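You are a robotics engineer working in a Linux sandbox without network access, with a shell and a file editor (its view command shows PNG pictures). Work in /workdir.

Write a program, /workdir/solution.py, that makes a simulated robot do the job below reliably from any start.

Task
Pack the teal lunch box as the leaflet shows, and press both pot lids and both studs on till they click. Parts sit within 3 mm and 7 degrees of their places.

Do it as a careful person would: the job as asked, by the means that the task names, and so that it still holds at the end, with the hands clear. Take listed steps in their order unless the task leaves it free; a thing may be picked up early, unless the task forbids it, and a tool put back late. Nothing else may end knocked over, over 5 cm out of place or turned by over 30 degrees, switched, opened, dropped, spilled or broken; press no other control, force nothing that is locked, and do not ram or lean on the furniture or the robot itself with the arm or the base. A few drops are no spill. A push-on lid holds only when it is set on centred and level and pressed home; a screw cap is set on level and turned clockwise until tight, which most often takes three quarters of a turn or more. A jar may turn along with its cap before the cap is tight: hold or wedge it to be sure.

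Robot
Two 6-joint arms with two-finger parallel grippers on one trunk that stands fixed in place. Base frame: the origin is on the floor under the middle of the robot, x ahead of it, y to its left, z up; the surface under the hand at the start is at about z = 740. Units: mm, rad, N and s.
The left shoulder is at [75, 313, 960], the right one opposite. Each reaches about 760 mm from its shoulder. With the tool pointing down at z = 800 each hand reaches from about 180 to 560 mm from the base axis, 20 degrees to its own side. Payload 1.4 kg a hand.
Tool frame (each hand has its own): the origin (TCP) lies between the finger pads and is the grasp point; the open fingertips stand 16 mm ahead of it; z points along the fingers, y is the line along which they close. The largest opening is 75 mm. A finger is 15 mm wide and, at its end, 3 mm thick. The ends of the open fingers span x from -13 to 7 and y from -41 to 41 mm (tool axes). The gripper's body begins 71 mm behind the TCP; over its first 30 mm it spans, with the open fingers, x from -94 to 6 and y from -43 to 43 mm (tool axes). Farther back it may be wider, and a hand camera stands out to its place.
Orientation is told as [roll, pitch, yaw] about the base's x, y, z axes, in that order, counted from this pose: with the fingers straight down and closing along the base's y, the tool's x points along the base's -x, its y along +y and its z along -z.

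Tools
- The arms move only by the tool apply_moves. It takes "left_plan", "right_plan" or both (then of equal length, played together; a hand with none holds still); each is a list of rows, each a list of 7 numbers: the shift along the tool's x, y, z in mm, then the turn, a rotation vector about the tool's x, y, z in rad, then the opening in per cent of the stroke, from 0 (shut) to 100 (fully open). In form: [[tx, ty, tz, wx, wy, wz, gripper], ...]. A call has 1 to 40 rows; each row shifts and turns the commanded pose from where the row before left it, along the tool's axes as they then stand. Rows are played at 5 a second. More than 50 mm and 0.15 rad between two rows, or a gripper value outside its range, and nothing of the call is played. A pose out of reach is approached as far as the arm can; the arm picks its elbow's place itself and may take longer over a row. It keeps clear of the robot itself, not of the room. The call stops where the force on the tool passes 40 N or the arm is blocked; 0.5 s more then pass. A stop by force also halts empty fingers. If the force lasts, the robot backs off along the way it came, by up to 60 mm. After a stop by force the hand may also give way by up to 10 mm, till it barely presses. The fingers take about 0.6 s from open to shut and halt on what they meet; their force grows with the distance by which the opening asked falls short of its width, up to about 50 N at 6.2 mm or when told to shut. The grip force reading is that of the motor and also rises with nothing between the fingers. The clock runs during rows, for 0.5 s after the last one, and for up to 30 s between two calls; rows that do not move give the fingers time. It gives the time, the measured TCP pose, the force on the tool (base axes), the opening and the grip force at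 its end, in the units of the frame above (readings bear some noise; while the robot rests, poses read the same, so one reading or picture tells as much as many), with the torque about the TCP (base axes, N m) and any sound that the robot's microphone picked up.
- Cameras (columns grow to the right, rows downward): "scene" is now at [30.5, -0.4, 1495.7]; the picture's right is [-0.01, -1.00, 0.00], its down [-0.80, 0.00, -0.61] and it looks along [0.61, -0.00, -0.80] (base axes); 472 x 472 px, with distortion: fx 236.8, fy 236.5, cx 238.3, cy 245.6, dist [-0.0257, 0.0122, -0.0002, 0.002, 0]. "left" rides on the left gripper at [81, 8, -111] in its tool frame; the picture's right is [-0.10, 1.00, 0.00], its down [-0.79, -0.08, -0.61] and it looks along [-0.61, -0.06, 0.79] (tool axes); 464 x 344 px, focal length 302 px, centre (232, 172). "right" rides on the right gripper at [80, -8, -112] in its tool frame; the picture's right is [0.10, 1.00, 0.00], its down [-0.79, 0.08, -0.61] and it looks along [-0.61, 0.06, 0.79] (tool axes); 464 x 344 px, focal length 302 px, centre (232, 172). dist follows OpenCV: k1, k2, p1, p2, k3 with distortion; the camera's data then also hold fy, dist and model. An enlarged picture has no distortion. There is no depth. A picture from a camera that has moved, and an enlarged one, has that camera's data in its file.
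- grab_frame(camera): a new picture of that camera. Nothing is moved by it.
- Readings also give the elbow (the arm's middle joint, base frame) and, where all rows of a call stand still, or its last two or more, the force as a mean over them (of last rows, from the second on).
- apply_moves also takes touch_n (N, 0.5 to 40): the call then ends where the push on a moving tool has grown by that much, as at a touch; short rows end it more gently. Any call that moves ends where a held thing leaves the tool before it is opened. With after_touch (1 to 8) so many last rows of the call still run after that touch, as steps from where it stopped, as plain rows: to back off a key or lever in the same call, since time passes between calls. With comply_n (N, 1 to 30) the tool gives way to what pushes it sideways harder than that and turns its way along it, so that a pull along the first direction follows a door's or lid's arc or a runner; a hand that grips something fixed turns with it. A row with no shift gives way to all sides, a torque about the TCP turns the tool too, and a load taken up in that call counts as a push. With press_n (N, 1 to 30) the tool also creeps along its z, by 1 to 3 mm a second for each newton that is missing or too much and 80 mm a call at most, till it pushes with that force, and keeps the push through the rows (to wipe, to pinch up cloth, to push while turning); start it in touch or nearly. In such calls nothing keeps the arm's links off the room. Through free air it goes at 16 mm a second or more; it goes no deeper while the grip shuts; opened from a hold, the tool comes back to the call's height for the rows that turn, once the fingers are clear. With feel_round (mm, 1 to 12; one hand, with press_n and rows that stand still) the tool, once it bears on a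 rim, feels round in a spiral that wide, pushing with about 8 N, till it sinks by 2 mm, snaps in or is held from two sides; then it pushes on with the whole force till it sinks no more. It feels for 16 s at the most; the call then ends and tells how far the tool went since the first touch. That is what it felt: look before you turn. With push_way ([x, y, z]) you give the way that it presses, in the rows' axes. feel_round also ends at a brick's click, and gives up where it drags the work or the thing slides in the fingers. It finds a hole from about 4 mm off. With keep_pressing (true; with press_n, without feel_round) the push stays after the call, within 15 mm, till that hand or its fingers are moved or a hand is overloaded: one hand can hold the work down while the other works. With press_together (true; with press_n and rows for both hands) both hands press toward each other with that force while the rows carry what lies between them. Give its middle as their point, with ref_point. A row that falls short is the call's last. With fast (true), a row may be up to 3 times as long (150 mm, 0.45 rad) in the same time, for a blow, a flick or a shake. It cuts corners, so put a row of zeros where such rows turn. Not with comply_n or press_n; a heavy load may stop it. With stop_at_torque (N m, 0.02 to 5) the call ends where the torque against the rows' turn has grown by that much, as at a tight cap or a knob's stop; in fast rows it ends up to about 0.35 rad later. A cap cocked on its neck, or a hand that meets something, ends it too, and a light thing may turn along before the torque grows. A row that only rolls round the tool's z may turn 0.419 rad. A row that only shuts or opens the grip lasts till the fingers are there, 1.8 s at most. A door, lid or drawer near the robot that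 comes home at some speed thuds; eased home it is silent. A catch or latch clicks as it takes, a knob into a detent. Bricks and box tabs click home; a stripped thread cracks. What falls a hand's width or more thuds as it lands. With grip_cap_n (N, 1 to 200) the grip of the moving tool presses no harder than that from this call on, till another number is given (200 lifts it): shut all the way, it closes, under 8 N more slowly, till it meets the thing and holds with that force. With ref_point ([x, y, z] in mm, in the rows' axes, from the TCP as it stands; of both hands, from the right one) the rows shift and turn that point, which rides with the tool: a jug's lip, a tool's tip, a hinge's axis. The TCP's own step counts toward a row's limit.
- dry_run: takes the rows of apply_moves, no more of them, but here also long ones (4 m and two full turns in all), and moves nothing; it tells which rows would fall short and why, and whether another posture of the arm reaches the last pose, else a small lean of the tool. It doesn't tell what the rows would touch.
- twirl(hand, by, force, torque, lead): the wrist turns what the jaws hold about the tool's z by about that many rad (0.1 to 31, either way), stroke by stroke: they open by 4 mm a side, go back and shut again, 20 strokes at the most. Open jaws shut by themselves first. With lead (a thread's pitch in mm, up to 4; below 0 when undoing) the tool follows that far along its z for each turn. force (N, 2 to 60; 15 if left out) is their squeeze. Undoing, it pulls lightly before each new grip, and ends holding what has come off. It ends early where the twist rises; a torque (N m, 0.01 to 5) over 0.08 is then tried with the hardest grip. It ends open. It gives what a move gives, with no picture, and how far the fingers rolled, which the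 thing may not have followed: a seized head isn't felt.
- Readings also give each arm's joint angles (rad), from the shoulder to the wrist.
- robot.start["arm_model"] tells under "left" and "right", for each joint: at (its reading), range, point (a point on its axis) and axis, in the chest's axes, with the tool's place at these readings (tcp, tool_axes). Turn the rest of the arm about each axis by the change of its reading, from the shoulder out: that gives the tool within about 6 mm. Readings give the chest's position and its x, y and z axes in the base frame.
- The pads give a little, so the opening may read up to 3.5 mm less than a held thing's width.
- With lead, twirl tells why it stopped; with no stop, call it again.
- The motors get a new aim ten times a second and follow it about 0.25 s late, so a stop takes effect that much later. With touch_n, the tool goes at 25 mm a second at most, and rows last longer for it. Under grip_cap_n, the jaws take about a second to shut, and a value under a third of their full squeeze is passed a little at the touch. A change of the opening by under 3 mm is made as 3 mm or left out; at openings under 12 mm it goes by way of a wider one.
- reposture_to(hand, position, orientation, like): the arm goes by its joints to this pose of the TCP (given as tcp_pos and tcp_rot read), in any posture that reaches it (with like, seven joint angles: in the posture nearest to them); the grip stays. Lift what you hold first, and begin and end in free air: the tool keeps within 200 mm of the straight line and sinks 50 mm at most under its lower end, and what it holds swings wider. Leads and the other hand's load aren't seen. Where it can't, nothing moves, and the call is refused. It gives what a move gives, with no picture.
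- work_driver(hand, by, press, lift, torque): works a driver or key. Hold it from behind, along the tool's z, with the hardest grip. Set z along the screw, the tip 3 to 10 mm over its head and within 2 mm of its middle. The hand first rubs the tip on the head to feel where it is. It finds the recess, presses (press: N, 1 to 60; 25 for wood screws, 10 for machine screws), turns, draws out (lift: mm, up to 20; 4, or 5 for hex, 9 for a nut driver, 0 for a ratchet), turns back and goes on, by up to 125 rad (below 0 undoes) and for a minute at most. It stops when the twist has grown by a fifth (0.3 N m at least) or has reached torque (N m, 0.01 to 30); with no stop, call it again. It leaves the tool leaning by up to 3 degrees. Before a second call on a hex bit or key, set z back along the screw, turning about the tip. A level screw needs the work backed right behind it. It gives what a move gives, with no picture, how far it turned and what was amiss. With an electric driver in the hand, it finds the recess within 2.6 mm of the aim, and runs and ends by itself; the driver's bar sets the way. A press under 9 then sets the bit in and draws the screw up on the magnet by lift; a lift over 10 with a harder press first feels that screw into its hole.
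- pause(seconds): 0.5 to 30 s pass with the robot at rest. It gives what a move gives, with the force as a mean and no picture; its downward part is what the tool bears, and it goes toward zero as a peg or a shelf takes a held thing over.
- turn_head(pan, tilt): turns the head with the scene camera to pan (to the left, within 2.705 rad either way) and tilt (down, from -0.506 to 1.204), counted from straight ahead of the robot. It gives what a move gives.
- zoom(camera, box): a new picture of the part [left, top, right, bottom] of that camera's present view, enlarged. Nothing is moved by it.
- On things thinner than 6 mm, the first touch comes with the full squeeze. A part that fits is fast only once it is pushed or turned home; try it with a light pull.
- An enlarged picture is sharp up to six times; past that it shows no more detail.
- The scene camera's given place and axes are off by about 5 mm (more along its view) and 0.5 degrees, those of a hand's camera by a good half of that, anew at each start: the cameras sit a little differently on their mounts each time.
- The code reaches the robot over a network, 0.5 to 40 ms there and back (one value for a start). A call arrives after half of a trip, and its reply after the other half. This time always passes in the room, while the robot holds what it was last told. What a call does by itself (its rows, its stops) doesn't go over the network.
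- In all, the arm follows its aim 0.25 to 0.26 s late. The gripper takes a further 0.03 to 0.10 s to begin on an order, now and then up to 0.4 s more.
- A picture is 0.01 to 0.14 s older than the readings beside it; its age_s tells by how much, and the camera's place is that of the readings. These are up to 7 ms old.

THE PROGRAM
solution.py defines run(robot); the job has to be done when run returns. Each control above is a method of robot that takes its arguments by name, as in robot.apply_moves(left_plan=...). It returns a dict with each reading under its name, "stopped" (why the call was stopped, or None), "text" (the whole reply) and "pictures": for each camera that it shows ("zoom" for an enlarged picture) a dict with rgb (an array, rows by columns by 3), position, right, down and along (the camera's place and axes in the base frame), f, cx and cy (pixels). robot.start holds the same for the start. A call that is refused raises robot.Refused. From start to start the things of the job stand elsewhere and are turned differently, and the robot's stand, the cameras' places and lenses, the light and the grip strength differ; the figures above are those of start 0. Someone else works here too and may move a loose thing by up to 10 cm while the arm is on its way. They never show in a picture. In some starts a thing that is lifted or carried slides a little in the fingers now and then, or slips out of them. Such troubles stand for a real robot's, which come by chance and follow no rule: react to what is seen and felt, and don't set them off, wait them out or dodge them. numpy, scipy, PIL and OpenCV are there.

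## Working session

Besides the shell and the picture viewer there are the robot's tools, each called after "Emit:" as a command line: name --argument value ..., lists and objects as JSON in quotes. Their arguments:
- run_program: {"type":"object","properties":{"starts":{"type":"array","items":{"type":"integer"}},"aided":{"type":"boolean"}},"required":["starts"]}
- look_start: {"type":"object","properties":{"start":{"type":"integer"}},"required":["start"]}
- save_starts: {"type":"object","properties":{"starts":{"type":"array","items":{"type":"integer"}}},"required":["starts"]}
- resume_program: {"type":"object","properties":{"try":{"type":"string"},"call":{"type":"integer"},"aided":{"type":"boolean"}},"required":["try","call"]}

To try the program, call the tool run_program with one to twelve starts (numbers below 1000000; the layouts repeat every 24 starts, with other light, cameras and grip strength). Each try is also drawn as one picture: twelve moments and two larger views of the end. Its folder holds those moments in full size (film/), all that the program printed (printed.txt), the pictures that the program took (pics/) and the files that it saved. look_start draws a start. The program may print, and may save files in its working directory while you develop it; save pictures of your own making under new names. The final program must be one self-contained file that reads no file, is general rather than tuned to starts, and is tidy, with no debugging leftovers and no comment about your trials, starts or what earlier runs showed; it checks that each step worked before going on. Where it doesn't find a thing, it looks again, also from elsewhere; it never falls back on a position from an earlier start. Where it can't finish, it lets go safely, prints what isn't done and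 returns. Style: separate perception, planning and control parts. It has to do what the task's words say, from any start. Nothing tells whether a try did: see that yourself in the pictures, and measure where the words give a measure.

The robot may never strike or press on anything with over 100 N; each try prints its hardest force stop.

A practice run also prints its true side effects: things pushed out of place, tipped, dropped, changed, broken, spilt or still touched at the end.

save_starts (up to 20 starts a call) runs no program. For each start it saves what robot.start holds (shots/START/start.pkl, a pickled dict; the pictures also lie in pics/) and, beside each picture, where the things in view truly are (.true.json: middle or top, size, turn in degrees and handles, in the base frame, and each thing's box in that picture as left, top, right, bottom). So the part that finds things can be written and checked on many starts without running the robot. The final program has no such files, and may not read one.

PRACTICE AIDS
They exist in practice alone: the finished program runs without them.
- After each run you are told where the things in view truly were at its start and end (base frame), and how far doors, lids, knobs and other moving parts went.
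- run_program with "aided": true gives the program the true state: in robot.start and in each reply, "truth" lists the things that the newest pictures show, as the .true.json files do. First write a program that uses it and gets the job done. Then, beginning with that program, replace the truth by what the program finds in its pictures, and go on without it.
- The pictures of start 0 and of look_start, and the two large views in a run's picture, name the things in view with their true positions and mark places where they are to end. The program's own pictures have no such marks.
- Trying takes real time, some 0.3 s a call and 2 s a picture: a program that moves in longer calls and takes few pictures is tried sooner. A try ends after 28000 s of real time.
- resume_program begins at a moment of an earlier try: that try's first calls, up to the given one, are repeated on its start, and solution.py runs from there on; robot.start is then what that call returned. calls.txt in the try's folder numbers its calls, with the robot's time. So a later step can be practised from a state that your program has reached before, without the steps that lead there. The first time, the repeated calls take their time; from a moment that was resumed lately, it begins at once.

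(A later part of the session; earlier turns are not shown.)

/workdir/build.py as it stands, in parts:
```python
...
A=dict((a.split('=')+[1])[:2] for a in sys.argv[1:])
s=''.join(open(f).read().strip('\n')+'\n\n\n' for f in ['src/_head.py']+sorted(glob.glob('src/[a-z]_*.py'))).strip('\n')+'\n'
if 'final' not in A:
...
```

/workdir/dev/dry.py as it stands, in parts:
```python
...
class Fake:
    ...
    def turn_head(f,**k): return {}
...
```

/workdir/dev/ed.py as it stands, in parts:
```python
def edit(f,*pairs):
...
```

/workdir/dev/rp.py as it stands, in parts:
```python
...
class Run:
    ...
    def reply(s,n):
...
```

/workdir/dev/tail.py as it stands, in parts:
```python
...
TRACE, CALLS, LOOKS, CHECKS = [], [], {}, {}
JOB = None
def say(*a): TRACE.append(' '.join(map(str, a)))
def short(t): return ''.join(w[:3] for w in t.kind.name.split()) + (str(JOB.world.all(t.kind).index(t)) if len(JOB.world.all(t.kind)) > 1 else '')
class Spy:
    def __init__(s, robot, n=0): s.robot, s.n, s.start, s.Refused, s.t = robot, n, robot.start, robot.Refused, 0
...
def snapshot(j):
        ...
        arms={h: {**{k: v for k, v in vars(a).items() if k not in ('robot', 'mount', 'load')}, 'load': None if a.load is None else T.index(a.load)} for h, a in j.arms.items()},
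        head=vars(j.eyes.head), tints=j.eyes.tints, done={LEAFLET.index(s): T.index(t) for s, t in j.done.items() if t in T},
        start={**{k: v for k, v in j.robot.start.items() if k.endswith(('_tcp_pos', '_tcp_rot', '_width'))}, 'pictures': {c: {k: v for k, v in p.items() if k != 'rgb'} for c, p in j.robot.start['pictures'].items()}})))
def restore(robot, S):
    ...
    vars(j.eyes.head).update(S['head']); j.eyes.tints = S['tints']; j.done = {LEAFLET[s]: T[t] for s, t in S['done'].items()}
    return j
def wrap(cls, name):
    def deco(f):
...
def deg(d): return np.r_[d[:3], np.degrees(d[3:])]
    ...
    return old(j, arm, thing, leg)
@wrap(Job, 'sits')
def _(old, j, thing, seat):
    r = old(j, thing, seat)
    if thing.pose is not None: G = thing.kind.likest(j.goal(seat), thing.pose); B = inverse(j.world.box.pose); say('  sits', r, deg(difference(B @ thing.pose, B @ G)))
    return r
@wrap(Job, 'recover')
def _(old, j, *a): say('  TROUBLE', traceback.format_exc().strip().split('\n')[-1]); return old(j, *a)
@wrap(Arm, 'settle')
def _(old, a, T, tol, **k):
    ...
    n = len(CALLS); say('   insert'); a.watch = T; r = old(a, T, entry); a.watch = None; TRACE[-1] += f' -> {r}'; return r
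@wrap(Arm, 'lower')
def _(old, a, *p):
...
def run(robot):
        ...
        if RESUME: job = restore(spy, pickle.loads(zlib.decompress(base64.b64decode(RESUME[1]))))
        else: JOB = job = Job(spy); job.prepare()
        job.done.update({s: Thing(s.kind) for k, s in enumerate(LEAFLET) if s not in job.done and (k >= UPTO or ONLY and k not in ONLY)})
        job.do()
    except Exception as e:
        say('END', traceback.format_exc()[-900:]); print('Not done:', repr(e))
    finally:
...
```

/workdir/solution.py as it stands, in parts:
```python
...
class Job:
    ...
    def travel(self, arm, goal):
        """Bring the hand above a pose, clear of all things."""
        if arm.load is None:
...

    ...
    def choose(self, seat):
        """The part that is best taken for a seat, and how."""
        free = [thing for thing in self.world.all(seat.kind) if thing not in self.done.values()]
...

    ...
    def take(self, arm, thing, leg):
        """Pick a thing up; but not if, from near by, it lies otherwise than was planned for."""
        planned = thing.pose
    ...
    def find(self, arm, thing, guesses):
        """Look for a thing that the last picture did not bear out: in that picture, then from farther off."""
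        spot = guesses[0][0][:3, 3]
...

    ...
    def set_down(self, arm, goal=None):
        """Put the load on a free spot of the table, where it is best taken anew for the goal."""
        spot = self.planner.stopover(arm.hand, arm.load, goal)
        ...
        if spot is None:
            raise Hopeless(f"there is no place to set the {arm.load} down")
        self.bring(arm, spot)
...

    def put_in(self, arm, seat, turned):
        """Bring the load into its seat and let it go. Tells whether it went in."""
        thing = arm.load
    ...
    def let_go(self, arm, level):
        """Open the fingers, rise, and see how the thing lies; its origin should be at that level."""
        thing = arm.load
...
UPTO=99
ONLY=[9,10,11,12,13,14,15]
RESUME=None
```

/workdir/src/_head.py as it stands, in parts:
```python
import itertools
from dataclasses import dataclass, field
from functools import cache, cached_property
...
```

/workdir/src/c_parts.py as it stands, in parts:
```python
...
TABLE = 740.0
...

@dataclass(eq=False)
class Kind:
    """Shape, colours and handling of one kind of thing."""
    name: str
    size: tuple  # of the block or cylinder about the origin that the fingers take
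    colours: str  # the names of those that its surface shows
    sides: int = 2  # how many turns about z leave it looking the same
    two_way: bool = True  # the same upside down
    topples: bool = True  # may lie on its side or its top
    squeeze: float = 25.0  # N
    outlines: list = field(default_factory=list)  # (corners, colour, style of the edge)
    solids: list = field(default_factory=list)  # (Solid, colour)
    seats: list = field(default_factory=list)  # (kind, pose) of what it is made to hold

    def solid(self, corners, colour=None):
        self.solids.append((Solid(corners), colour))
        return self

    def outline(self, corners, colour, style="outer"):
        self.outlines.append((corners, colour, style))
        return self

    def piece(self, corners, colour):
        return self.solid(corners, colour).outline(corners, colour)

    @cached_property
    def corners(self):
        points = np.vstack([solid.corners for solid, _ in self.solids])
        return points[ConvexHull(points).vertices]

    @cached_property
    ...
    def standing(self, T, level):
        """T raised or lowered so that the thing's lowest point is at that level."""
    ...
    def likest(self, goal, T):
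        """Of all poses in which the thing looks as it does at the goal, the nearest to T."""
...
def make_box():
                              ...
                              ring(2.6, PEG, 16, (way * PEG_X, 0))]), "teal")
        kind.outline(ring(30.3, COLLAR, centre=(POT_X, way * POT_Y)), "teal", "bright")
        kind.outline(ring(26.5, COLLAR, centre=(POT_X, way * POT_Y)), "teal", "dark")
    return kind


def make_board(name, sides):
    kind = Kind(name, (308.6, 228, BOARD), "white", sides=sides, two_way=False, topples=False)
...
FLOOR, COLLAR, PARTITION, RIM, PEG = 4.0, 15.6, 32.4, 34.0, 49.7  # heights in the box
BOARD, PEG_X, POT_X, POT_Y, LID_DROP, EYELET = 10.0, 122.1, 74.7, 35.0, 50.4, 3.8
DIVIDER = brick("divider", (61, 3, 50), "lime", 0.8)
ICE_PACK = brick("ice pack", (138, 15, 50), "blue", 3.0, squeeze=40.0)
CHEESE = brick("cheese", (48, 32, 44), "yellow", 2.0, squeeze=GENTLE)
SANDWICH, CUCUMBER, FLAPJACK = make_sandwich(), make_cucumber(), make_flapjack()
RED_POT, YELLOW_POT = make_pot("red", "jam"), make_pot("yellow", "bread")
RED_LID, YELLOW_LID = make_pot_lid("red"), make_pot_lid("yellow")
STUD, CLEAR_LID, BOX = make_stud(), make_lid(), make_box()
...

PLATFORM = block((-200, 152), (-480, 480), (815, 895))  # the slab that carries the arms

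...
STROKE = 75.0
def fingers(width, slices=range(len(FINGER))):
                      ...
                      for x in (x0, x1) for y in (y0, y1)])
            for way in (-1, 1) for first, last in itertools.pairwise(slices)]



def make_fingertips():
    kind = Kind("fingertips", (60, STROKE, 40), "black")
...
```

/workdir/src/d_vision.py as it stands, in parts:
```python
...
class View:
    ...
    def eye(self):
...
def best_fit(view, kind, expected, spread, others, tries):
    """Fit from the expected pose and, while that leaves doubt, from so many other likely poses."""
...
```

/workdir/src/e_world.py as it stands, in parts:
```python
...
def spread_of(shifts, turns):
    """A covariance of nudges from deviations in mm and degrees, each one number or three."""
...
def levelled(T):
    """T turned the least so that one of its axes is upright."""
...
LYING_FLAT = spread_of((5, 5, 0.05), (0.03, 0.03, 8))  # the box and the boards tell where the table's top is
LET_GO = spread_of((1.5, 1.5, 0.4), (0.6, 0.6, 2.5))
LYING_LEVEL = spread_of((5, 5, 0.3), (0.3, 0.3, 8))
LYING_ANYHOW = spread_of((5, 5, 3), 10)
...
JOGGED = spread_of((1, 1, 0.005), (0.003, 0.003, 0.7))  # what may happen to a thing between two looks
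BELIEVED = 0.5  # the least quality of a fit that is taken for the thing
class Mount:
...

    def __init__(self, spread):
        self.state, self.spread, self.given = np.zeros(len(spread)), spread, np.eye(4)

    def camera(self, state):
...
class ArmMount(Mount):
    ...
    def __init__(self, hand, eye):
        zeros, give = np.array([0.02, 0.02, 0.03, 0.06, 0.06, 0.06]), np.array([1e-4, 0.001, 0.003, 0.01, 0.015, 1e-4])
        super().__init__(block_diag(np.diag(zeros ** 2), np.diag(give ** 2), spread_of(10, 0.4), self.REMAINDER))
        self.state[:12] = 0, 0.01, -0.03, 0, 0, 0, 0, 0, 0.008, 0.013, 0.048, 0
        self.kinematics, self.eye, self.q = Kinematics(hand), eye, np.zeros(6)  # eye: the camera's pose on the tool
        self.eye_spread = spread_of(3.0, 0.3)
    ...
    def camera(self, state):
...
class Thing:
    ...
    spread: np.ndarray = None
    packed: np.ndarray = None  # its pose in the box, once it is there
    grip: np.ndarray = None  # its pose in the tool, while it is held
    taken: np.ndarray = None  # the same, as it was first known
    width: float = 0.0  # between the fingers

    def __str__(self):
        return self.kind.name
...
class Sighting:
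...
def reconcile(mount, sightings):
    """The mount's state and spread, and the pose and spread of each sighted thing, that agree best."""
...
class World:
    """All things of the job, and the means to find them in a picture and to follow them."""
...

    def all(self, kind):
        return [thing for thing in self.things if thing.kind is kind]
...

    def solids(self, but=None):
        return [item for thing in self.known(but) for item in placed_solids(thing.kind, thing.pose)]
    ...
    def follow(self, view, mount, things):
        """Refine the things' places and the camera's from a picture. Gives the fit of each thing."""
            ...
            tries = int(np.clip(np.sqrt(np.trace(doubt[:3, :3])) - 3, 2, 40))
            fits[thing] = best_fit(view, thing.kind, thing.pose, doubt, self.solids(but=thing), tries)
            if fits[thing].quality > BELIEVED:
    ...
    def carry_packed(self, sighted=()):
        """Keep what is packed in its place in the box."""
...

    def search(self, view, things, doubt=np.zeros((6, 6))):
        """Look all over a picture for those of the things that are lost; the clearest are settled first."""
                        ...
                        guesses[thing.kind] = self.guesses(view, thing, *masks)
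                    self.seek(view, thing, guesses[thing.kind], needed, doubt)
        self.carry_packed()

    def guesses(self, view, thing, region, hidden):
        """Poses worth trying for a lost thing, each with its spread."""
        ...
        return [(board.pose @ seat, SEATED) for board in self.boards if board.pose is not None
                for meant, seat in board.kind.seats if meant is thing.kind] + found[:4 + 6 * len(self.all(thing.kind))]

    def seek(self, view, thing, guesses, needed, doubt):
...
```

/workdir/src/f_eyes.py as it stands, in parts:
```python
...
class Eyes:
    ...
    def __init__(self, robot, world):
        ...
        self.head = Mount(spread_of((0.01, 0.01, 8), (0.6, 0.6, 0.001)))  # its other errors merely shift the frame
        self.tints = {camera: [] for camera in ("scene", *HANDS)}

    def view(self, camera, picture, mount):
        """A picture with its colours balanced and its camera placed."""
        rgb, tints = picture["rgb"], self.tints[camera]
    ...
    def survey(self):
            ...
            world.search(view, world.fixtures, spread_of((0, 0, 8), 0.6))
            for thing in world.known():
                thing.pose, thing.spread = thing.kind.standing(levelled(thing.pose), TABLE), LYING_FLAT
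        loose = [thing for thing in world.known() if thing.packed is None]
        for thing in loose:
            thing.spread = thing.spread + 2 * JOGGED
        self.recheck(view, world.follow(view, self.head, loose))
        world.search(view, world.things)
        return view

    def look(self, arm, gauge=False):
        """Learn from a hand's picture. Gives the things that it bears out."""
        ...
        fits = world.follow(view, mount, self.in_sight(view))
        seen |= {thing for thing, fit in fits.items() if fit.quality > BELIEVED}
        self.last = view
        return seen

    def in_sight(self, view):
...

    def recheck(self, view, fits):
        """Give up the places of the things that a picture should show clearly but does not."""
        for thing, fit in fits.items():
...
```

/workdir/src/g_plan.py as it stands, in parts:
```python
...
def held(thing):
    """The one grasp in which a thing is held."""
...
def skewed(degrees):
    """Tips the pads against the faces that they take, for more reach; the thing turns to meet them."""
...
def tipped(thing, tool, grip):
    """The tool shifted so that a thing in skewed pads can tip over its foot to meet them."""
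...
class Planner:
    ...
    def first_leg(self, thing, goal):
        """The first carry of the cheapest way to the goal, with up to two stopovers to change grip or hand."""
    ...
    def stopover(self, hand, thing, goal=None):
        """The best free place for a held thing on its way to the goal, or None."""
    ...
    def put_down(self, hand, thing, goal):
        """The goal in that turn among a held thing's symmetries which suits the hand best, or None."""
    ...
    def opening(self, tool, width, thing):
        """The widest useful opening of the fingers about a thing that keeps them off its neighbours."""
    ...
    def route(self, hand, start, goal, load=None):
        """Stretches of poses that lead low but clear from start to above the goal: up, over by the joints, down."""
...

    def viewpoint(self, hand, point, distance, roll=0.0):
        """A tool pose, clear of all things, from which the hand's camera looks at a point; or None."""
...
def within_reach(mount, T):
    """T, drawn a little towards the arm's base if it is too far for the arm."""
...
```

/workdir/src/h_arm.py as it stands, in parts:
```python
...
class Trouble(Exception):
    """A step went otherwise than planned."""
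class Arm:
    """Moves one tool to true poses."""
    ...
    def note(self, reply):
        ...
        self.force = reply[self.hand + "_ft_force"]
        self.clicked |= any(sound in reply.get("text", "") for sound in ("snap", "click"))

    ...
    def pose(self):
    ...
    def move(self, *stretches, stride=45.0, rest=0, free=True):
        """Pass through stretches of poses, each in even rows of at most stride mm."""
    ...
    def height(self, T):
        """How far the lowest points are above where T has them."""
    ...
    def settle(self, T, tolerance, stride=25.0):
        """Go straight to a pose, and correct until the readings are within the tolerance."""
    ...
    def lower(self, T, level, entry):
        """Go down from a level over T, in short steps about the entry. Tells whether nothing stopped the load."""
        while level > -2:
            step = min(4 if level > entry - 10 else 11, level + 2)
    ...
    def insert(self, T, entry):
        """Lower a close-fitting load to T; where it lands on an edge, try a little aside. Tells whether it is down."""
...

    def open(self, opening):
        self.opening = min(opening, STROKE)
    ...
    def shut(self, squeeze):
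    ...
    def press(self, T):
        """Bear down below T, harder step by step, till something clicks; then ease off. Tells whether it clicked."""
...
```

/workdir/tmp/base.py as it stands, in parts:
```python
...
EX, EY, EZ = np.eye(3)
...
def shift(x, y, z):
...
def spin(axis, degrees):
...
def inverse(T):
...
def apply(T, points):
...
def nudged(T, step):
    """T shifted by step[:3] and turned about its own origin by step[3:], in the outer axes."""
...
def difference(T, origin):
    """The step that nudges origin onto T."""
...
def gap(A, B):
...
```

View /workdir/tmp/a.png

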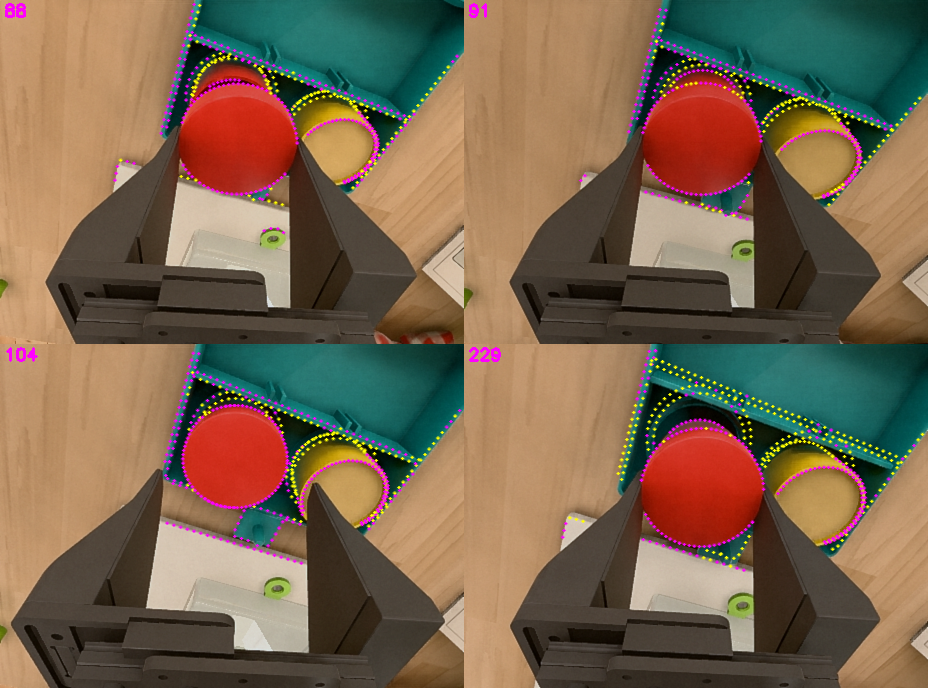

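```bash
cd /workdir && cat dev/ed.py && cat dev/pl1.py && cat dev/sv1.py && cat dev/dbg.py && grep -n "heard" runs/01*/trace.txt | cut -c1-200 | head; python3 - <<'E'
import pickle
L=pickle.load(open('runs/015_start1/log.pkl','rb'))
c=[c for c in L['calls'] if c['n']==99][0]
print(c.keys()); print(c['text'])
E
```

```text
def edit(f,*pairs):
    f='/workdir/'+f;s=open(f).read()
    for a,b in pairs:
        if isinstance(a,tuple): i=s.index(a[0]);a=s[i:s.index(a[1],i+1)] if a[1] else s[i:]
        assert a in s,(f,a[:70]); s=s.replace(a,b)
    open(f,'w').write(s)
from dbg import *
import re
G=load_src('a_geom','b_kin','c_parts','d_vision','e_world','f_eyes','g_plan',g=globals())
def get_world(s):
    f=f'/workdir/tmp/world{s}.pkl'
    if not os.path.exists(f):
        pic=pickle.load(open(f'/workdir/tmp/mosaic{s}.pkl','rb'));w=pic['rgb'].shape[1]
        view=View(np.float32(pic['rgb']*TABLE_TINT/table_tint(pic['rgb'][:,w//4:3*w//4])),pic['f'],np.array([pic['cx'],pic['cy']]),given_pose(pic));view.screen(np.eye(4),[Solid(PLATFORM)])
        m=Mount(spread_of((.01,.01,8),(.6,.6,.001)));m.given=view.pose;W=World()
        W.search(view,W.things[:3],spread_of((0,0,8),.6))
        for t in W.known(): t.pose=t.kind.standing(pose(turn_onto(t.pose[:3,2],EZ)@t.pose[:3,:3],t.pose[:3,3]),TABLE);t.spread=LYING_LEVEL
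        W.follow(view,m,W.known());W.search(view,W.things)
        pickle.dump([t.pose for t in W.things],open(f,'wb'))
    W=World()
    for t,p in zip(W.things,pickle.load(open(f,'rb'))): t.pose=p
    if s==8:
        W.all(SANDWICH)[1].pose=shift(195,314,763)@spin(EZ,-107);W.all(STUD)[1].pose=W.all(STUD)[1].pose@spin(EX,180);W.all(RED_POT)[0].pose=shift(355,561,761)
    return W
def describe(T): return f"L{np.degrees(np.arccos(-T[2,2])):.0f}"
if __name__=='__main__':
  for s in map(int,sys.argv[1:]):
    W=get_world(s);eye=shift(81,8,-111);P=Planner(W,{h:ArmMount(h,eye) for h in HANDS});o=[];t0=time.time()
    for i,seat in enumerate(LEAFLET):
        kind=seat.kind;t=[t for t in W.all(kind) if t.packed is None][0];goal=W.all(seat.base)[0].pose@seat.pose;d='';T=inverse(W.box.pose)@goal
        if os.environ.get('ONLY') and str(i) not in os.environ['ONLY'].split(','): t.pose=goal;t.packed=T;continue
        if t.pose is None: o.append('LOST '+kind.name);t.pose=goal;t.packed=T;continue
        for n in range(4):
            leg=P.first_leg(t,goal)
            if leg is None: d+=f' NONE at {t.pose[:3,3].round()}';break
            d+=f" {leg.hand[0]}{leg.cost:.1f} w{leg.width:.0f} {describe(t.pose@leg.grasp)}";sk=abs(leg.skew)
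            if sk>1: d+=f's{sk:.0f}'
            if os.environ.get('ONLY'): d+=f' p{apply(leg.grasp,PINCH*EZ).round()}'
            if leg.direct: break
            t.grip=inverse(leg.grasp);t.width=leg.width;t.pose=P.stopover(leg.hand,t,goal);t.grip=None;d+='>'
            if t.pose is None: d+='NOSTOP';break
        t.pose=goal;t.packed=T;o.append(kind.name.replace('yellow','y')[:9]+d)
    o=[x for x in o if "NO" in x or ">" in x or "LOST" in x or re.search(r's\d',x) or os.environ.get("ALL") or os.environ.get('ONLY')]
    print('==',s,round(time.time()-t0),'s:','; '.join(o),flush=True)
from dbg import *
G=load_src('a_geom','b_kin','c_parts','d_vision','e_world',g=globals())
def survey(s):
    pic=pickle.load(open(f'/workdir/tmp/mosaic{s}.pkl','rb'));w=pic['rgb'].shape[1]
    tint=table_tint(pic['rgb'][:,w//4:3*w//4])
    view=View(np.float32(pic['rgb']*TABLE_TINT/tint),pic['f'],np.array([pic['cx'],pic['cy']]),given_pose(pic),[(np.eye(4),PLATFORM,None)])
    m=Mount(spread_of((.01,.01,8),(.6,.6,.001)));m.given=view.pose;W=World()
    W.search(view,W.things[:3],spread_of((0,0,8),.6))
    for t in W.known(): t.pose=t.kind.standing(pose(turn_onto(t.pose[:3,2],EZ)@t.pose[:3,:3],t.pose[:3,3]),TABLE);t.spread=LYING_LEVEL
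    W.follow(view,m,W.known())
    W.search(view,W.things,least=.3)
    for t in W.known(): t.spread=t.spread+spread_of((3,3,0),0)
    W.follow(view,m,W.known())
    return view,m,W
if __name__=='__main__':
  ims=[]
  for s in map(int,sys.argv[1:]):
    t0=time.time();view,m,W=survey(s);T=pickle.load(open(f'/workdir/runs/008_start{s}/things.pkl','rb'))
    print('==',s,round(time.time()-t0,1),'s cam',m.state*[1,1,1,57,57,57],'LOST',[str(t) for t in W.lost()])
    o=[];ref=centre(W.box,G)-T[0]['centre']
    for t in W.known():
        f=fit_outline(view,t.kind,t.pose,t.spread+JOGGED,W.solids(but=t));c=centre(t,G)-ref
        C=[u for u in T if NAMES.get(u['name'],u['name'])==t.kind.name];u=min(C,key=lambda u:np.linalg.norm(u['centre']-c)) if C else None
        tilt=np.degrees(np.arccos(min(1,t.pose[2,2] if not t.kind.two_way else abs(t.pose[2,2]))))
        if u and np.linalg.norm(c-u['centre'])<60:
            if f.quality<.66 or np.linalg.norm(c-u['centre'])>6 or abs(tilt-u['tilt'])>4: o.append(f"{t} q{f.quality:.2f} {(c-u['centre']).round().astype(int).tolist()} T{tilt:.0f}/{u['tilt']}".replace(', ',','))
        elif f.quality<.8: o.append(f"{t} q{f.quality:.2f} @{c.round().astype(int).tolist()} T{tilt:.0f} y{heading(t.pose):.0f}".replace(', ',','))
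    print('   '+'; '.join(o));c=view.project(W.box.pose[:3,3])[0].astype(int);ims.append(draw_world(view,W,G)[max(0,c[1]-230):c[1]+250,max(0,c[0]-680):c[0]+100])
  show(ims[:4],cols=2)
from common import *
import time
def draw(view,items,G,scale=1,crop=None,labels=True):
    """items: list of (kind,T,others)"""
    im=cv2.resize(np.clip(view.rgb,0,255).astype(np.uint8),None,fx=scale,fy=scale,interpolation=cv2.INTER_CUBIC)
    for kind,T,others in items:
        e=G['Edges'](view,kind,T,others)
        if not len(e): continue
        o,s=e.measure(3);b=(s*np.exp(-.5*(o/1.2)**2)).argmax(1);r=np.arange(len(e));ok=(s[r,b]>.25)&(abs(o[r,b])<max(1.1,.5*e.scale))
        for p,k in zip(e.pixels,ok): cv2.circle(im,tuple(int(x*8) for x in p*scale-.5),8,(255,0,255) if k else (255,255,0),-1,cv2.LINE_AA,3)
    return im
def draw_world(view,W,G,scale=1): return draw(view,[(t.kind,t.pose,W.solids(but=t)) for t in W.known()],G,scale)
NAMES={'teal lunch box':'lunch box','ham sandwich':'sandwich','cheese block':'cheese','cucumber chunk':'cucumber','clear lunch box lid':'clear lid','press stud':'stud'}
def centre(t,G): 
    c=t.kind.corners;return G['apply'](t.pose,(c.min(0)+c.max(0))/2)
runs/014_start0/trace.txt:101:   #271 294.7s {'press_n': 25} w 57.4 g 14.5 F [-9.2, 2.0, 22.5]  heard: snap moved [  2.1  -2.5 -13.   -2.4  -2.2   0.2]
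runs/014_start0/trace.txt:112:   #297 325.7s {'press_n': 25} w 57.4 g 14.0 F [-4.1, 3.7, 19.6]  heard: snap moved [  0.9  -4.4 -12.8  -1.9  -0.2  -0.4]
runs/015_start1/trace.txt:39:   #99 131.4s {} w 56.9 g 29.1 F [-4.2, -3.2, 11.8]  heard: snap -12>-2.9(-1.4,5.7)F12 -2>-0.4(-0.1,3.7)F2 -> True
dict_keys(['stopped', 'text', 'time', 'left_tcp_pos', 'left_tcp_rot', 'left_ft_force', 'left_ft_torque', 'left_gripper_width', 'left_grasp_force', 'left_joint angles', 'left_elbow', 'right_tcp_pos', 'right_tcp_rot', 'right_ft_force', 'right_ft_torque', 'right_gripper_width', 'right_grasp_force', 'right_joint angles', 'right_elbow', "right joints allow a turn about the tool's z of", 'chest position', 'chest axes', 'head pan, tilt', 'heard', 'call', 'kw', 'n', 'pictures'])
time: 131.4
left_tcp_pos: [185.6, 521.5, 1018.2]
left_tcp_rot: [0.037, 0.033, 0.586]
left_ft_force: [0.5, 0.1, 0.1]
left_ft_torque: [0.02, -0.02, 0.02]
left_gripper_width: 75.0
left_grasp_force: 0.0
left_joint angles: [-0.962, 0.108, 0.0, 1.566, 1.484, 1.616, -0.375]
left_elbow: [88.1, 339.9, 1222.0]
right_tcp_pos: [479.0, -57.9, 797.8]
right_tcp_rot: [-0.001, 0.117, -1.297]
right_ft_force: [-4.2, -3.2, 11.8]
right_ft_torque: [-0.07, -0.16, -0.01]
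right_gripper_width: 56.9
right_grasp_force: 29.1
right_joint angles: [0.394, 0.942, 0.0, 1.204, 0.983, 1.456, 1.691]
right_elbow: [276.2, -210.1, 1115.0]
right joints allow a turn about the tool's z of: [0.349, -3.84]
chest position: [-0.3, 0.1, 959.8]
chest axes: [[1.0, 0.0, 0.0002], [0.0, 1.0, 0.0], [-0.0002, 0.0, 1.0]]
head pan, tilt: [0.0, 0.998]
heard: snap
```

```bash
cd /workdir && cp -r src tmp/src_015 && python3 - <<'E'
exec(open('dev/ed.py').read())
edit('src/c_parts.py',
('''    @cached_property
    def corners(self):
        points''','''    def joined(self, parts):
        """The kind of thing that this one makes with other kinds in their poses on it."""
        whole = replace(self, outlines=list(self.outlines), solids=list(self.solids))
        for kind, T in parts:
            whole.outlines += [(apply(T, corners), colour, style) for corners, colour, style in kind.outlines]
            whole.solids += [(Solid(apply(T, solid.corners)), colour) for solid, colour in kind.solids]
        return whole

    @cached_property
    def corners(self):
        points'''),
('''        kind.outline(ring(30.3, COLLAR, centre=(POT_X, way * POT_Y)), "teal", "bright")
        kind.outline(ring(26.5, COLLAR, centre=(POT_X, way * POT_Y)), "teal", "dark")
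''','''        kind.outline(ring(30.3, COLLAR, centre=(POT_X, way * POT_Y)), "teal", "bright")
        kind.outline(ring(26.5, COLLAR, centre=(POT_X, way * POT_Y)), "teal", "dark")
        rings = np.array([ring(r, z, 10, (POT_X, way * POT_Y)) for r in (27.9, 30.3) for z in (FLOOR, COLLAR)])
        for k in range(10):
            kind.solid(rings[:, (k - 1, k)].reshape(-1, 3), "teal")
'''),
(('''@dataclass(eq=False)
class Seat:''','''PLATFORM ='''),'''@dataclass(eq=False)
class Seat:
    """The place of one part, in the box or on the part in another seat."""
    kind: Kind
    pose: np.ndarray
    entry: float = 0.0  # of a close fit: how far above its place the part is first guided
    snap: float = 0.0  # of a push fit: how far above its place it begins to bear
    base: "Seat" = None

    def __str__(self):
        return self.kind.name


def seat_in_box(kind, x, y, entry=0.0, yaw=0.0, level=FLOOR, snap=0.0):
    return Seat(kind, kind.standing(shift(x, y, 0) @ spin(EZ, yaw), level), entry, snap)


POTS = [seat_in_box(kind, POT_X, y, entry=11.6) for kind, y in ((RED_POT, -POT_Y), (YELLOW_POT, POT_Y))]
LEAFLET = [
    *(seat_in_box(DIVIDER, x, y, entry=30) for x, y in ((-74.6, 0), (9.6, 24), (9.6, -24))),
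    seat_in_box(ICE_PACK, -32.4, 0, entry=30, yaw=90),
    *(seat_in_box(SANDWICH, -74.6, y) for y in (35.8, -35.8)),
    *(seat_in_box(kind, 9.6, y) for kind, y in ((CHEESE, -47.8), (CUCUMBER, 0), (FLAPJACK, 47.8))),
    *POTS,
    *(Seat(lid, shift(0, 0, 18), 9.0, 2.0, pot) for lid, pot in zip((RED_LID, YELLOW_LID), POTS)),
    seat_in_box(CLEAR_LID, 0, 0, entry=16, level=RIM),
    *(seat_in_box(STUD, x, 0, entry=12, level=RIM + EYELET, snap=4.0) for x in (-PEG_X, PEG_X)),
]

'''),
('''            for way in (-1, 1) for first, last in itertools.pairwise(slices)]



''','''            for way in (-1, 1) for first, last in itertools.pairwise(slices)]


'''))
edit('src/_head.py',('import dataclass, field','import dataclass, field, replace'))
edit('src/e_world.py',
('''        zeros, give = np.array([0.02, 0.02, 0.03, 0.06, 0.06, 0.06]), np.array([1e-4, 0.001, 0.003, 0.01, 0.015, 1e-4])
        super().__init__(block_diag(np.diag(zeros ** 2), np.diag(give ** 2), spread_of(10, 0.4), self.REMAINDER))
        self.state[:12] = 0, 0.01, -0.03, 0, 0, 0, 0, 0, 0.008, 0.013, 0.048, 0
''','''        zeros, give = np.array([0.02, 0.02, 0.03, 0.06, 0.06, 0.06]), np.array([1e-4, 0.001, 0.003, 0.01, 0.015, 1e-4])
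        super().__init__(block_diag(np.diag(zeros ** 2), np.diag(give ** 2), spread_of(10, 0.4), self.REMAINDER),
                         np.r_[0, 0.01, -0.03, 0, 0, 0, 0, 0, 0.008, 0.013, 0.048, np.zeros(13)])
'''),
('''    def __init__(self, spread):
        self.state, self.spread, self.given = np.zeros(len(spread)), spread, np.eye(4)
''','''    def __init__(self, spread, state=np.zeros(6)):
        self.state, self.spread = self.untaught = state, spread
        self.given = np.eye(4)

    def forget(self):
        self.state, self.spread = self.untaught
'''),
('''    packed: np.ndarray = None  # its pose in the box, once it is there
''','''    packed: np.ndarray = None  # its pose in the box, once it counts as a part of that
'''),
('''    width: float = 0.0  # between the fingers
''','''    width: float = 0.0  # between the fingers
    clicked: bool = False  # heard to snap home
'''),
(('''    def all(self, kind):''','''    def solids(self, but=None):'''),'''    def loose(self, kind=None):
        """The things, or those of a kind, that are neither packed nor held."""
        return [thing for thing in self.things
                if thing.packed is None and thing.grip is None and kind in (None, thing.kind)]

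    def known(self, but=None):
        return [thing for thing in self.loose() if thing.pose is not None and thing is not but]

    def lost(self):
        return [thing for thing in self.loose() if thing.pose is None]

    def forget(self):
        for thing in self.things:
            thing.pose = None

    def pack(self, thing):
        """From now on the thing is seen and avoided as a part of the box."""
        thing.packed = inverse(self.box.pose) @ thing.pose
        self.assemble()

    def unpack(self, thing):
        thing.pose, thing.spread, thing.packed = self.box.pose @ thing.packed, LET_GO, None
        self.assemble()

    def assemble(self):
        self.box.kind = BOX.joined([(thing.kind, thing.packed) for thing in self.things if thing.packed is not None])

'''),
(('''            fits[thing] = best_fit(view''','''    def search(self'''),'''            others = self.solids(but=thing)
            fit = best_fit(view, thing.kind, thing.pose, doubt, others, tries)
            if fit.count > 50 and fit.quality < 0.6:
                pushed = best_fit(view, thing.kind, thing.pose, doubt + LYING_FLAT, others, 6)
                if pushed.quality > max(fit.quality + 0.15, BELIEVED):
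                    fit, thing.spread = pushed, thing.spread + LYING_FLAT
            fits[thing] = fit
            if fit.quality > BELIEVED:
                sightings.append(Sighting(thing, fit, view.pose))
                state, spread, places = reconcile(mount, sightings)
        if sightings:
            mount.state, mount.spread = state, spread
            for sighting, place in zip(sightings, places):
                sighting.thing.pose, sighting.thing.spread = place
        view.pose = mount.camera(state)
        return fits

'''),
('''needed, doubt)
        self.carry_packed()
''','''needed, doubt)
'''),
('4 + 6 * len(self.all(thing.kind))','4 + 6 * len(self.loose(thing.kind))'),
)
edit('src/f_eyes.py',
('''        self.tints = {camera: [] for camera in ("scene", *HANDS)}
''','''        self.tints = {camera: [] for camera in ("scene", *HANDS)}
        self.last = None  # the newest view from a hand
        self.missed = set()  # things that a hand's picture should have shown, since the last survey
'''),
(('''        loose = [thing for thing in world.known() if thing.packed''','''    def look('''),'''        for thing in world.known():
            thing.spread = thing.spread + 2 * JOGGED
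        for thing, fit in world.follow(view, self.head, world.known()).items():
            if fit.count > 25 and fit.quality < 0.3:
                thing.pose = None
        world.search(view, world.lost())
        self.missed = set()

'''),
('''        seen |= {thing for thing, fit in fits.items() if fit.quality > BELIEVED}
        self.last = view
        return seen
''','''        self.missed |= {thing for thing, fit in fits.items() if fit.count > 70 and fit.quality < 0.2}
        self.last = view
        return seen | {thing for thing, fit in fits.items() if fit.quality > BELIEVED}
'''),
(('''
    def recheck(''',None),''))
edit('src/h_arm.py',
('''any(sound in reply.get("text", "") for sound in ("snap", "click"))''','''any(sound in str(reply.get("heard")) for sound in ("snap", "click"))'''),
('while level > -2:','while level > -1:'))
E
grep -n "packed\|\.all(\|recheck" src/*.py dev/tail.py | cut -c1-160
```

```text
src/d_vision.py:78:        return ((pixels > border) & (pixels < np.array(self.rgb.shape[1::-1]) - border)).all(axis=-1)
src/d_vision.py:250:        if style == "outer" and len(pixels) and np.ptp(corners, axis=0).all():
src/e_world.py:119:    packed: np.ndarray = None  # its pose in the box, once it counts as a part of that
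src/e_world.py:177:        """The things, or those of a kind, that are neither packed nor held."""
src/e_world.py:179:                if thing.packed is None and thing.grip is None and kind in (None, thing.kind)]
src/e_world.py:193:        thing.packed = inverse(self.box.pose) @ thing.pose
src/e_world.py:197:        thing.pose, thing.spread, thing.packed = self.box.pose @ thing.packed, LET_GO, None
src/e_world.py:201:        self.box.kind = BOX.joined([(thing.kind, thing.packed) for thing in self.things if thing.packed is not None])
src/e_world.py:210:                if (np.abs(apply(inverse(thing.pose), point)[:2]) < np.array(thing.kind.size[:2]) / 2 + margin).all():
src/f_eyes.py:83:            inside = (len(pixels) and (pixels.max(axis=0) > 20).all()
src/f_eyes.py:84:                      and (pixels.min(axis=0) < np.array(view.rgb.shape[1::-1]) - 20).all())
src/g_plan.py:116:        free &= ~((points > low) & (points < high)).all(axis=2).any(axis=1)
src/i_job.py:65:        return self.world.all(seat.base)[0].pose @ seat.pose
src/i_job.py:96:        free = [thing for thing in self.world.all(seat.kind) if thing not in self.done.values()]
src/i_job.py:134:        thing.packed, thing.width, arm.load = None, leg.width, thing
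src/i_job.py:149:            thing.pose = thing.packed = None
src/i_job.py:205:            thing.packed = inverse(self.world.box.pose) @ thing.pose
dev/tail.py:9:def short(t): return ''.join(w[:3] for w in t.kind.name.split()) + (str(JOB.world.all(t.kind).index(t)) if len(JOB.world.all(t.kind)) > 1 else '')
```

```bash
cd /workdir && cat > src/i_job.py <<'E'
# ----------------------------------------------------------------------------------------------
# Control: the job, step by step
# ----------------------------------------------------------------------------------------------

class Job:
    ATTEMPTS = 10  # for any one step

    def __init__(self, robot):
        self.robot, self.world = robot, World()
        self.arms = {hand: Arm(robot, hand) for hand in HANDS}
        self.eyes = Eyes(robot, self.world)
        self.planner = Planner(self.world, {hand: arm.mount for hand, arm in self.arms.items()})
        self.done = {}  # seat: the thing that is in it

    def do(self):
        """Tells whether all seats were filled; either way the hands end empty and clear."""
        finished = self.persist(self.prepare) and all(self.persist(self.fill, seat) for seat in LEAFLET)
        self.persist(self.retire)
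        return finished

    def persist(self, step, *arguments):
        """Repeat a step till it tells that it has worked."""
        troubled = False
        for _ in range(self.ATTEMPTS):
            try:
                if troubled:
                    self.recover()
                troubled = False
                if step(*arguments):
                    return True
            except Trouble as trouble:
                print(f"Trying again: {trouble}")
                troubled = True
        return False

    def recover(self):
        """Get both hands clear of all things, and empty unless they are seen to hold their load; then look anew."""
        for arm in self.arms.values():
            if arm.load is None and not arm.opening:
                arm.open(arm.width + 10)
            self.rise(arm)
            if arm.load is not None and arm.width < min(3.0, arm.load.width - 4):
                arm.load.lose(arm.pose)
                arm.load = None
            if arm.load is not None and arm.load not in self.eyes.look(arm):
                self.set_down(arm)
        self.survey()

    def retire(self):
        for arm in self.arms.values():
            if arm.load is not None:
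                self.set_down(arm)
        self.clear()
        return True

    # Getting about

    def travel(self, arm, goal):
        """Bring the hand above a pose, clear of all things."""
        if arm.load is None:
            arm.opening = STROKE
        arm.move(*self.planner.route(arm.hand, arm.pose, goal, arm.load), rest=1)

    def rise(self, arm):
        arm.move(self.planner.route(arm.hand, arm.pose, arm.pose, arm.load)[0], stride=18)

    def clear(self, but=None):
        for arm in self.arms.values():
            if arm is not but and gap(arm.pose, arm.park)[0] > 60:
                self.travel(arm, arm.park)

    def use(self, hand):
        self.clear(but=self.arms[hand])
        return self.arms[hand]

    # Looking

    def prepare(self):
        """Find the things, and learn the arms' errors from the box. Tells whether that stood still meanwhile."""
        box = self.world.box
        self.world.forget()
        for arm in self.arms.values():
            arm.mount.forget()
        self.robot.turn_head(pan=0.0, tilt=1.0)
        self.survey()
        before = box.pose
        if before is None or not all(self.calibrate(self.use(hand)) for hand in reversed(HANDS)):
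            return False
        self.survey()
        if box.pose is None or np.any(np.array(gap(box.pose, before)) > (6.0, 3.0)):
            return False
        self.scout(self.world.things)
        return True

    def calibrate(self, arm):
        """Tells whether the hand has seen the box from several sides."""
        views = (self.regard(arm, self.world.box.pose[:3, 3], 250, roll, gauge=True) for roll in (0.0, 1.2, -1.2))
        return sum(self.world.box in seen for seen in views) >= 2

    def survey(self):
        self.clear()
        self.eyes.survey()

    def regard(self, arm, point, distance, roll=0.0, gauge=False):
        """Look at a point with a hand's camera. Gives the known things that are seen."""
        viewpoint = self.planner.viewpoint(arm.hand, point, distance, roll)
        if viewpoint is None:
            return set()
        self.travel(arm, viewpoint)
        return self.eyes.look(arm, gauge)

    def scout(self, things):
        """Search the table with the hands' cameras while any of the things is lost."""
        spots = [thing.spot for thing in things if thing.pose is None and thing.spot is not None]
        for point in spots + self.planner.lookouts():
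            if any(thing.pose is None for thing in things):
                self.regard(self.use("left" if point[1] > 0 else "right"), point, 280)
                self.world.search(self.eyes.last, self.world.lost())

    def find(self, arm, thing, guesses):
        """Look for a thing that the last picture did not bear out: in that picture, then from farther off."""
        thing.lose(guesses[0][0])
        for again in (False, True):
            if thing.pose is None:
                if again:
                    self.regard(arm, thing.spot, 260)
                self.world.seek(self.eyes.last, thing, guesses, 0.55, JOGGED)
                self.world.search(self.eyes.last, [thing])
        if thing.pose is not None:
            self.eyes.missed.discard(thing)

    def watch(self, arm, *things):
        """Look, and make sure that the load and those things are seen, and that nothing has gone from its place."""
        seen = self.eyes.look(arm)
        for thing in (arm.load, *things, *self.eyes.missed):
            if thing is not None and thing not in seen:
                raise Trouble(f"the {thing} is not where it should be")

    # Filling a seat

    def goal(self, seat):
        if self.world.box.pose is None:
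            raise Trouble("the lunch box is not found")
        return self.world.box.pose @ (seat.pose if seat.base is None else self.done[seat.base].packed @ seat.pose)

    def fill(self, seat):
        """Bring a part one leg nearer to a seat. Tells whether one is in it."""
        if not self.filled(seat):
            self.carry(seat)
        return self.filled(seat)

    def filled(self, seat):
        for thing in self.world.loose(seat.kind):
            if seat not in self.done and (thing.clicked if seat.snap else self.sits(thing, seat)):
                thing.pose = thing.pose if self.sits(thing, seat) else self.goal(seat)
                self.world.pack(thing)
                self.done[seat] = thing
        return seat in self.done

    def sits(self, thing, seat):
        if thing.pose is None:
            return False
        distance, angle = gap(thing.pose, thing.kind.likest(self.goal(seat), thing.pose))
        return distance < (4.0 if seat.entry else 2.3) and angle < 5.0

    def carry(self, seat):
        arm, direct = next((arm for arm in self.arms.values() if arm.load is not None), None), True
        if arm is None:
            thing, leg = self.choose(seat)
            arm, direct = self.use(leg.hand), leg.direct
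            if not self.take(arm, thing, leg):
                return
        turned = self.planner.put_down(arm.hand, arm.load, self.goal(seat)) if direct else None
        if turned is None or not self.put_in(arm, seat, turned):
            self.set_down(arm, self.goal(seat))

    def choose(self, seat):
        """The part that is best taken for a seat, and how."""
        free = self.world.loose(seat.kind)
        if self.eyes.missed or any(thing.pose is None for thing in free):
            self.survey()
        if all(thing.pose is None for thing in free):
            self.scout(free[:1])
        legs = [(thing, self.planner.first_leg(thing, self.goal(seat))) for thing in free if thing.pose is not None]
        legs = [(thing, leg) for thing, leg in legs if leg is not None]
        if not legs:
            raise Trouble(f"no {seat} is found that can be taken")
        return min(legs, key=lambda item: item[1].cost)

    def take(self, arm, thing, leg):
        """Pick a thing up; but not if, from near by, it lies otherwise than was planned for."""
        planned = thing.pose
        self.travel(arm, planned @ leg.grasp @ skewed(leg.skew))
        if thing not in self.eyes.look(arm):
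            self.find(arm, thing, [(planned, LYING_LEVEL)])
            return False
        if self.eyes.missed or max(gap(thing.pose, planned)) > 10:
            return False
        target = thing.pose @ leg.grasp @ skewed(leg.skew)
        arm.opening = self.planner.opening(target, leg.width + 0.4 * abs(leg.skew), thing)
        arm.settle(within_reach(arm.mount, raised(target, arm.height(target) - 8)), 2.0)
        arm.move([target], stride=12)
        arm.settle(target, 1.5)
        slip = difference(inverse(thing.pose @ leg.grasp) @ arm.pose @ skewed(-leg.skew), np.eye(4))
        grip = inverse(leg.grasp @ nudged(np.eye(4), slip * (1, 0, 1, 0, 1, 0)))
        arm.shut(thing.kind.squeeze)
        if leg.skew:
            arm.move([tipped(thing, arm.pose, grip)], stride=4, free=False)
        if not leg.width - 5.5 < arm.width < leg.width + 3 + 0.3 * abs(leg.skew):
            raise Trouble(f"the fingers did not close on the {thing}")
        thing.grip = thing.taken = grip
        thing.width, arm.load = leg.width, thing
        up = (arm.pose @ grip @ inverse(thing.pose))[:3, 2]
        arm.move([shift(*12 * up) @ arm.pose], stride=6)
        self.rise(arm)
        self.watch(arm)
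        return True

    def set_down(self, arm, goal=None):
        """Put the load on a free spot of the table, where it is best taken anew for the goal."""
        spot = self.planner.stopover(arm.hand, arm.load, goal)
        spot = None if spot is None else self.planner.put_down(arm.hand, arm.load, spot)
        if spot is None:
            raise Trouble(f"there is no place to set the {arm.load} down")
        self.travel(arm, spot @ inverse(arm.load.grip))
        self.eyes.look(arm)
        target = spot @ inverse(arm.load.grip)
        arm.settle(raised(target, 8), 2.0)
        arm.move([raised(target, 0.5)], stride=4, free=False)
        self.let_go(arm, spot[2, 3])

    def put_in(self, arm, seat, turned):
        """Bring the load into its seat and let it go. Tells whether it went in."""
        thing, above = arm.load, seat.entry + 5 if seat.entry else 36

        def target(height=0.0):
            return raised(thing.kind.likest(self.goal(seat), turned) @ inverse(thing.grip), height)

        self.travel(arm, turned @ inverse(thing.grip))
        self.watch(arm, self.world.box)
        arm.settle(target(arm.height(target()) - 6), 2.0)
        for _ in range(3):
            arm.move([target(above)], stride=12)
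            self.watch(arm)
            arm.settle(target(above), 1.5)
            if arm.insert(target(seat.snap), seat.entry - seat.snap) if seat.entry else arm.place(target()):
                thing.clicked = seat.snap > 0 and arm.press(target())
                self.let_go(arm, self.goal(seat)[2, 3])
                return True
        self.rise(arm)
        return False

    def let_go(self, arm, level):
        """Open the fingers, rise, and see how the thing lies; its origin should be at that level."""
        thing = arm.load
        left_at = arm.pose @ thing.grip
        resting = raised(levelled(left_at), level - left_at[2, 3])
        thing.pose, thing.spread, thing.grip, arm.load = resting, LET_GO, None, None
        arm.open(self.planner.opening(arm.pose, thing.width, thing))
        self.rise(arm)
        arm.open(STROKE)
        if thing not in self.eyes.look(arm) and not thing.clicked:
            self.find(arm, thing, [(resting, LYING_LEVEL), (left_at, LYING_ANYHOW)])


def run(robot):
    job = Job(robot)
    if not job.do():
        print("Not done:", ", ".join(str(seat) for seat in LEAFLET if seat not in job.done))
E
python3 - <<'E'
exec(open('dev/ed.py').read())
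edit('src/e_world.py',
('''    clicked: bool = False  # heard to snap home

    def __str__(self):
        return self.kind.name
''','''    clicked: bool = False  # heard to snap home
    spot: np.ndarray = None  # on the table, where it was lost

    def __str__(self):
        return self.kind.name

    def lose(self, near):
        self.spot, self.pose, self.grip = np.r_[near[:2, 3], TABLE + 15], None, None
'''))
edit('src/f_eyes.py',
('''            if fit.count > 25 and fit.quality < 0.3:
                thing.pose = None
        world.search(view, world.lost())
        self.missed = set()
''','''            if fit.count > 25 and fit.quality < 0.3:
                thing.lose(thing.pose)
        self.unclear |= self.missed & set(world.known())
        self.missed = set()
        world.search(view, world.lost())
'''),
('''since the last survey
''','''since the last survey
        self.unclear = set()  # things that were missed though they had not moved
'''),
('''fit.count > 70 and fit.quality < 0.2}
''','''fit.count > 70 and fit.quality < 0.2} - self.unclear
'''))
edit('src/g_plan.py',
('''    def viewpoint(self''','''    def lookouts(self):
        """Points to look at in order to see the whole table."""
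        middle = 0.0 if self.world.box.pose is None else self.world.box.pose[1, 3]
        return [np.array([x, middle + y, TABLE]) for y in (420, 140, -140, -420) for x in (250, 430, 610)]

    def viewpoint(self'''))
edit('src/h_arm.py',
('''    def open(self''','''    def place(self, T):
        """Lower a load with room about it to T. Tells whether it is down."""
        self.move([raised(T, 2.0)], stride=8, free=False)
        if self.height(T) > 6:
            return False
        self.settle(raised(T, 1.0), 1.3)
        return True

    def open(self'''))
edit('dev/tail.py',
(('def short(t)','class Spy'),'''def short(t):
    same = [u for u in JOB.world.things if u.kind.name == t.kind.name]
    return ''.join(w[:3] for w in t.kind.name.split()) + (str(same.index(t)) if len(same) > 1 else '')
'''),
("head=vars(j.eyes.head), tints","unclear=[T.index(t) for t in j.eyes.unclear], head=vars(j.eyes.head), tints"),
("    return j\ndef wrap","    j.eyes.unclear = {T[k] for k in S.get('unclear', [])}; j.world.assemble()\n    return j\ndef wrap"),
("@wrap(Job, 'sits')\ndef _(old, j, thing, seat):\n    r = old(j, thing, seat)\n    if thing.pose is not None: G = thing.kind.likest(j.goal(seat), thing.pose); B = inverse(j.world.box.pose); say('  sits', r, deg(difference(B @ thing.pose, B @ G)))\n    return r\n",
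"""@wrap(Job, 'put_in')
def _(old, j, arm, seat, turned):
    thing = arm.load; r = old(j, arm, seat, turned)
    if r and thing.pose is not None: G = thing.kind.likest(j.goal(seat), thing.pose); B = inverse(j.world.box.pose); say('  sits', j.sits(thing, seat), deg(difference(B @ thing.pose, B @ G)))
    return r
@wrap(Job, 'scout')
def _(old, j, things):
    if any(t.pose is None for t in things): say('  SCOUT', [short(t) for t in things if t.pose is None])
    return old(j, things)
@wrap(Trouble, '__init__')
def _(old, t, *a): say('  TROUBLE', *a); old(t, *a)
"""),
(("@wrap(Job, 'recover')","@wrap(Arm, 'settle')"),""),
("@wrap(Arm, 'lower')","""@wrap(Arm, 'place')
def _(old, a, T):
    say('   place'); a.watch = T; r = old(a, T); a.watch = None; TRACE[-1] += f' -> {r}'; return r
@wrap(Arm, 'lower')"""),
(("        else: JOB = job = Job(spy)","    except Exception"),"""        else: JOB = job = Job(spy)
        if RESUME: job.prepare = lambda: True
        job.done.update({s: Thing(s.kind) for k, s in enumerate(LEAFLET) if s not in job.done and (k >= UPTO or ONLY and k not in ONLY)})
        if not job.do(): say('END NOT DONE'); print('Not done:', [str(s) for s in LEAFLET if s not in job.done])
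"""))
E
python3 build.py; cat dev/dry.py | head -60
```

```text
2094 lines
"""crude offline robot: exact kinematics, pictures ignored (looks just confirm the belief) - catches crashes and planner problems"""
from rp import *
import pl1,rp
rp.save=lambda:None
class Fake:
    Refused=RuntimeError
    def __init__(f,s):
        f.start=pickle.load(open(f'/workdir/shots/{s}/start.pkl','rb'));f.T={h:pose(Rotation.from_euler('xyz',f.start[h+'_tcp_rot']).as_matrix()@DOWN,f.start[h+'_tcp_pos']) for h in HANDS};f.w={h:75 for h in HANDS};f.t=0;f.want=0
    def turn_head(f,**k): return {}
    def apply_moves(f,**k):
        h='left' if 'left_plan' in k else 'right';K=Kinematics(h);txt=''
        for r in k[h+'_plan']:
            assert np.linalg.norm(r[:3])<50 and np.linalg.norm(r[3:6])<.15,r
            f.T[h]=f.T[h]@pose(turn(r[3:6]),r[:3]);f.w[h]=max(r[6]*.75,f.want-1 if r[6]==0 else 0);f.t+=.2
            q=K.joints(f.T[h])
            if gap(K.chain(q)[0],f.T[h])[0]>.1 or (q<K.LOW).any() or (q>K.HIGH).any(): txt='out of reach'
        if 'press_n' in k: f.T[h]=raised(f.T[h],-f.sink);f.sink=0;f.t+=2
        f.t+=.5
        return {'time':round(f.t),'stopped':None,'text':txt,h+'_tcp_pos':f.T[h][:3,3],h+'_tcp_rot':Rotation.from_matrix(f.T[h][:3,:3]@DOWN.T).as_euler('xyz'),h+'_gripper_width':f.w[h],h+'_grasp_force':0,h+'_ft_force':0}
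for s in map(int,sys.argv[1:]):
    f=Fake(s);rp.JOB=j=Job(Spy(f));TRACE.clear()
    def survey():
        if not j.world.known():
            for t,u in zip(j.world.things,pl1.get_world(s).things): t.pose=u.pose
    j.eyes.survey=survey;j.eyes.look=lambda arm,**k:set(j.world.things)
    take,put=j.take,j.put_in
    def t2(arm,thing,leg): f.want=leg.width;return take(arm,thing,leg)
    def p2(arm,seat,w): f.sink=seat.entry+4;return put(arm,seat,w)
    j.take,j.put_in=t2,p2;save=lambda:None;t0=time.process_time()
    try: j.prepare();j.do()
    except Trouble as e: print(s,'TROUBLE',e)
    print(s,'time',round(f.t),'calls',j.robot.n,'cpu',round(time.process_time()-t0),[l[:30] for l in TRACE if 'reach' in l or 'TROUBLE' in l][:6])
```

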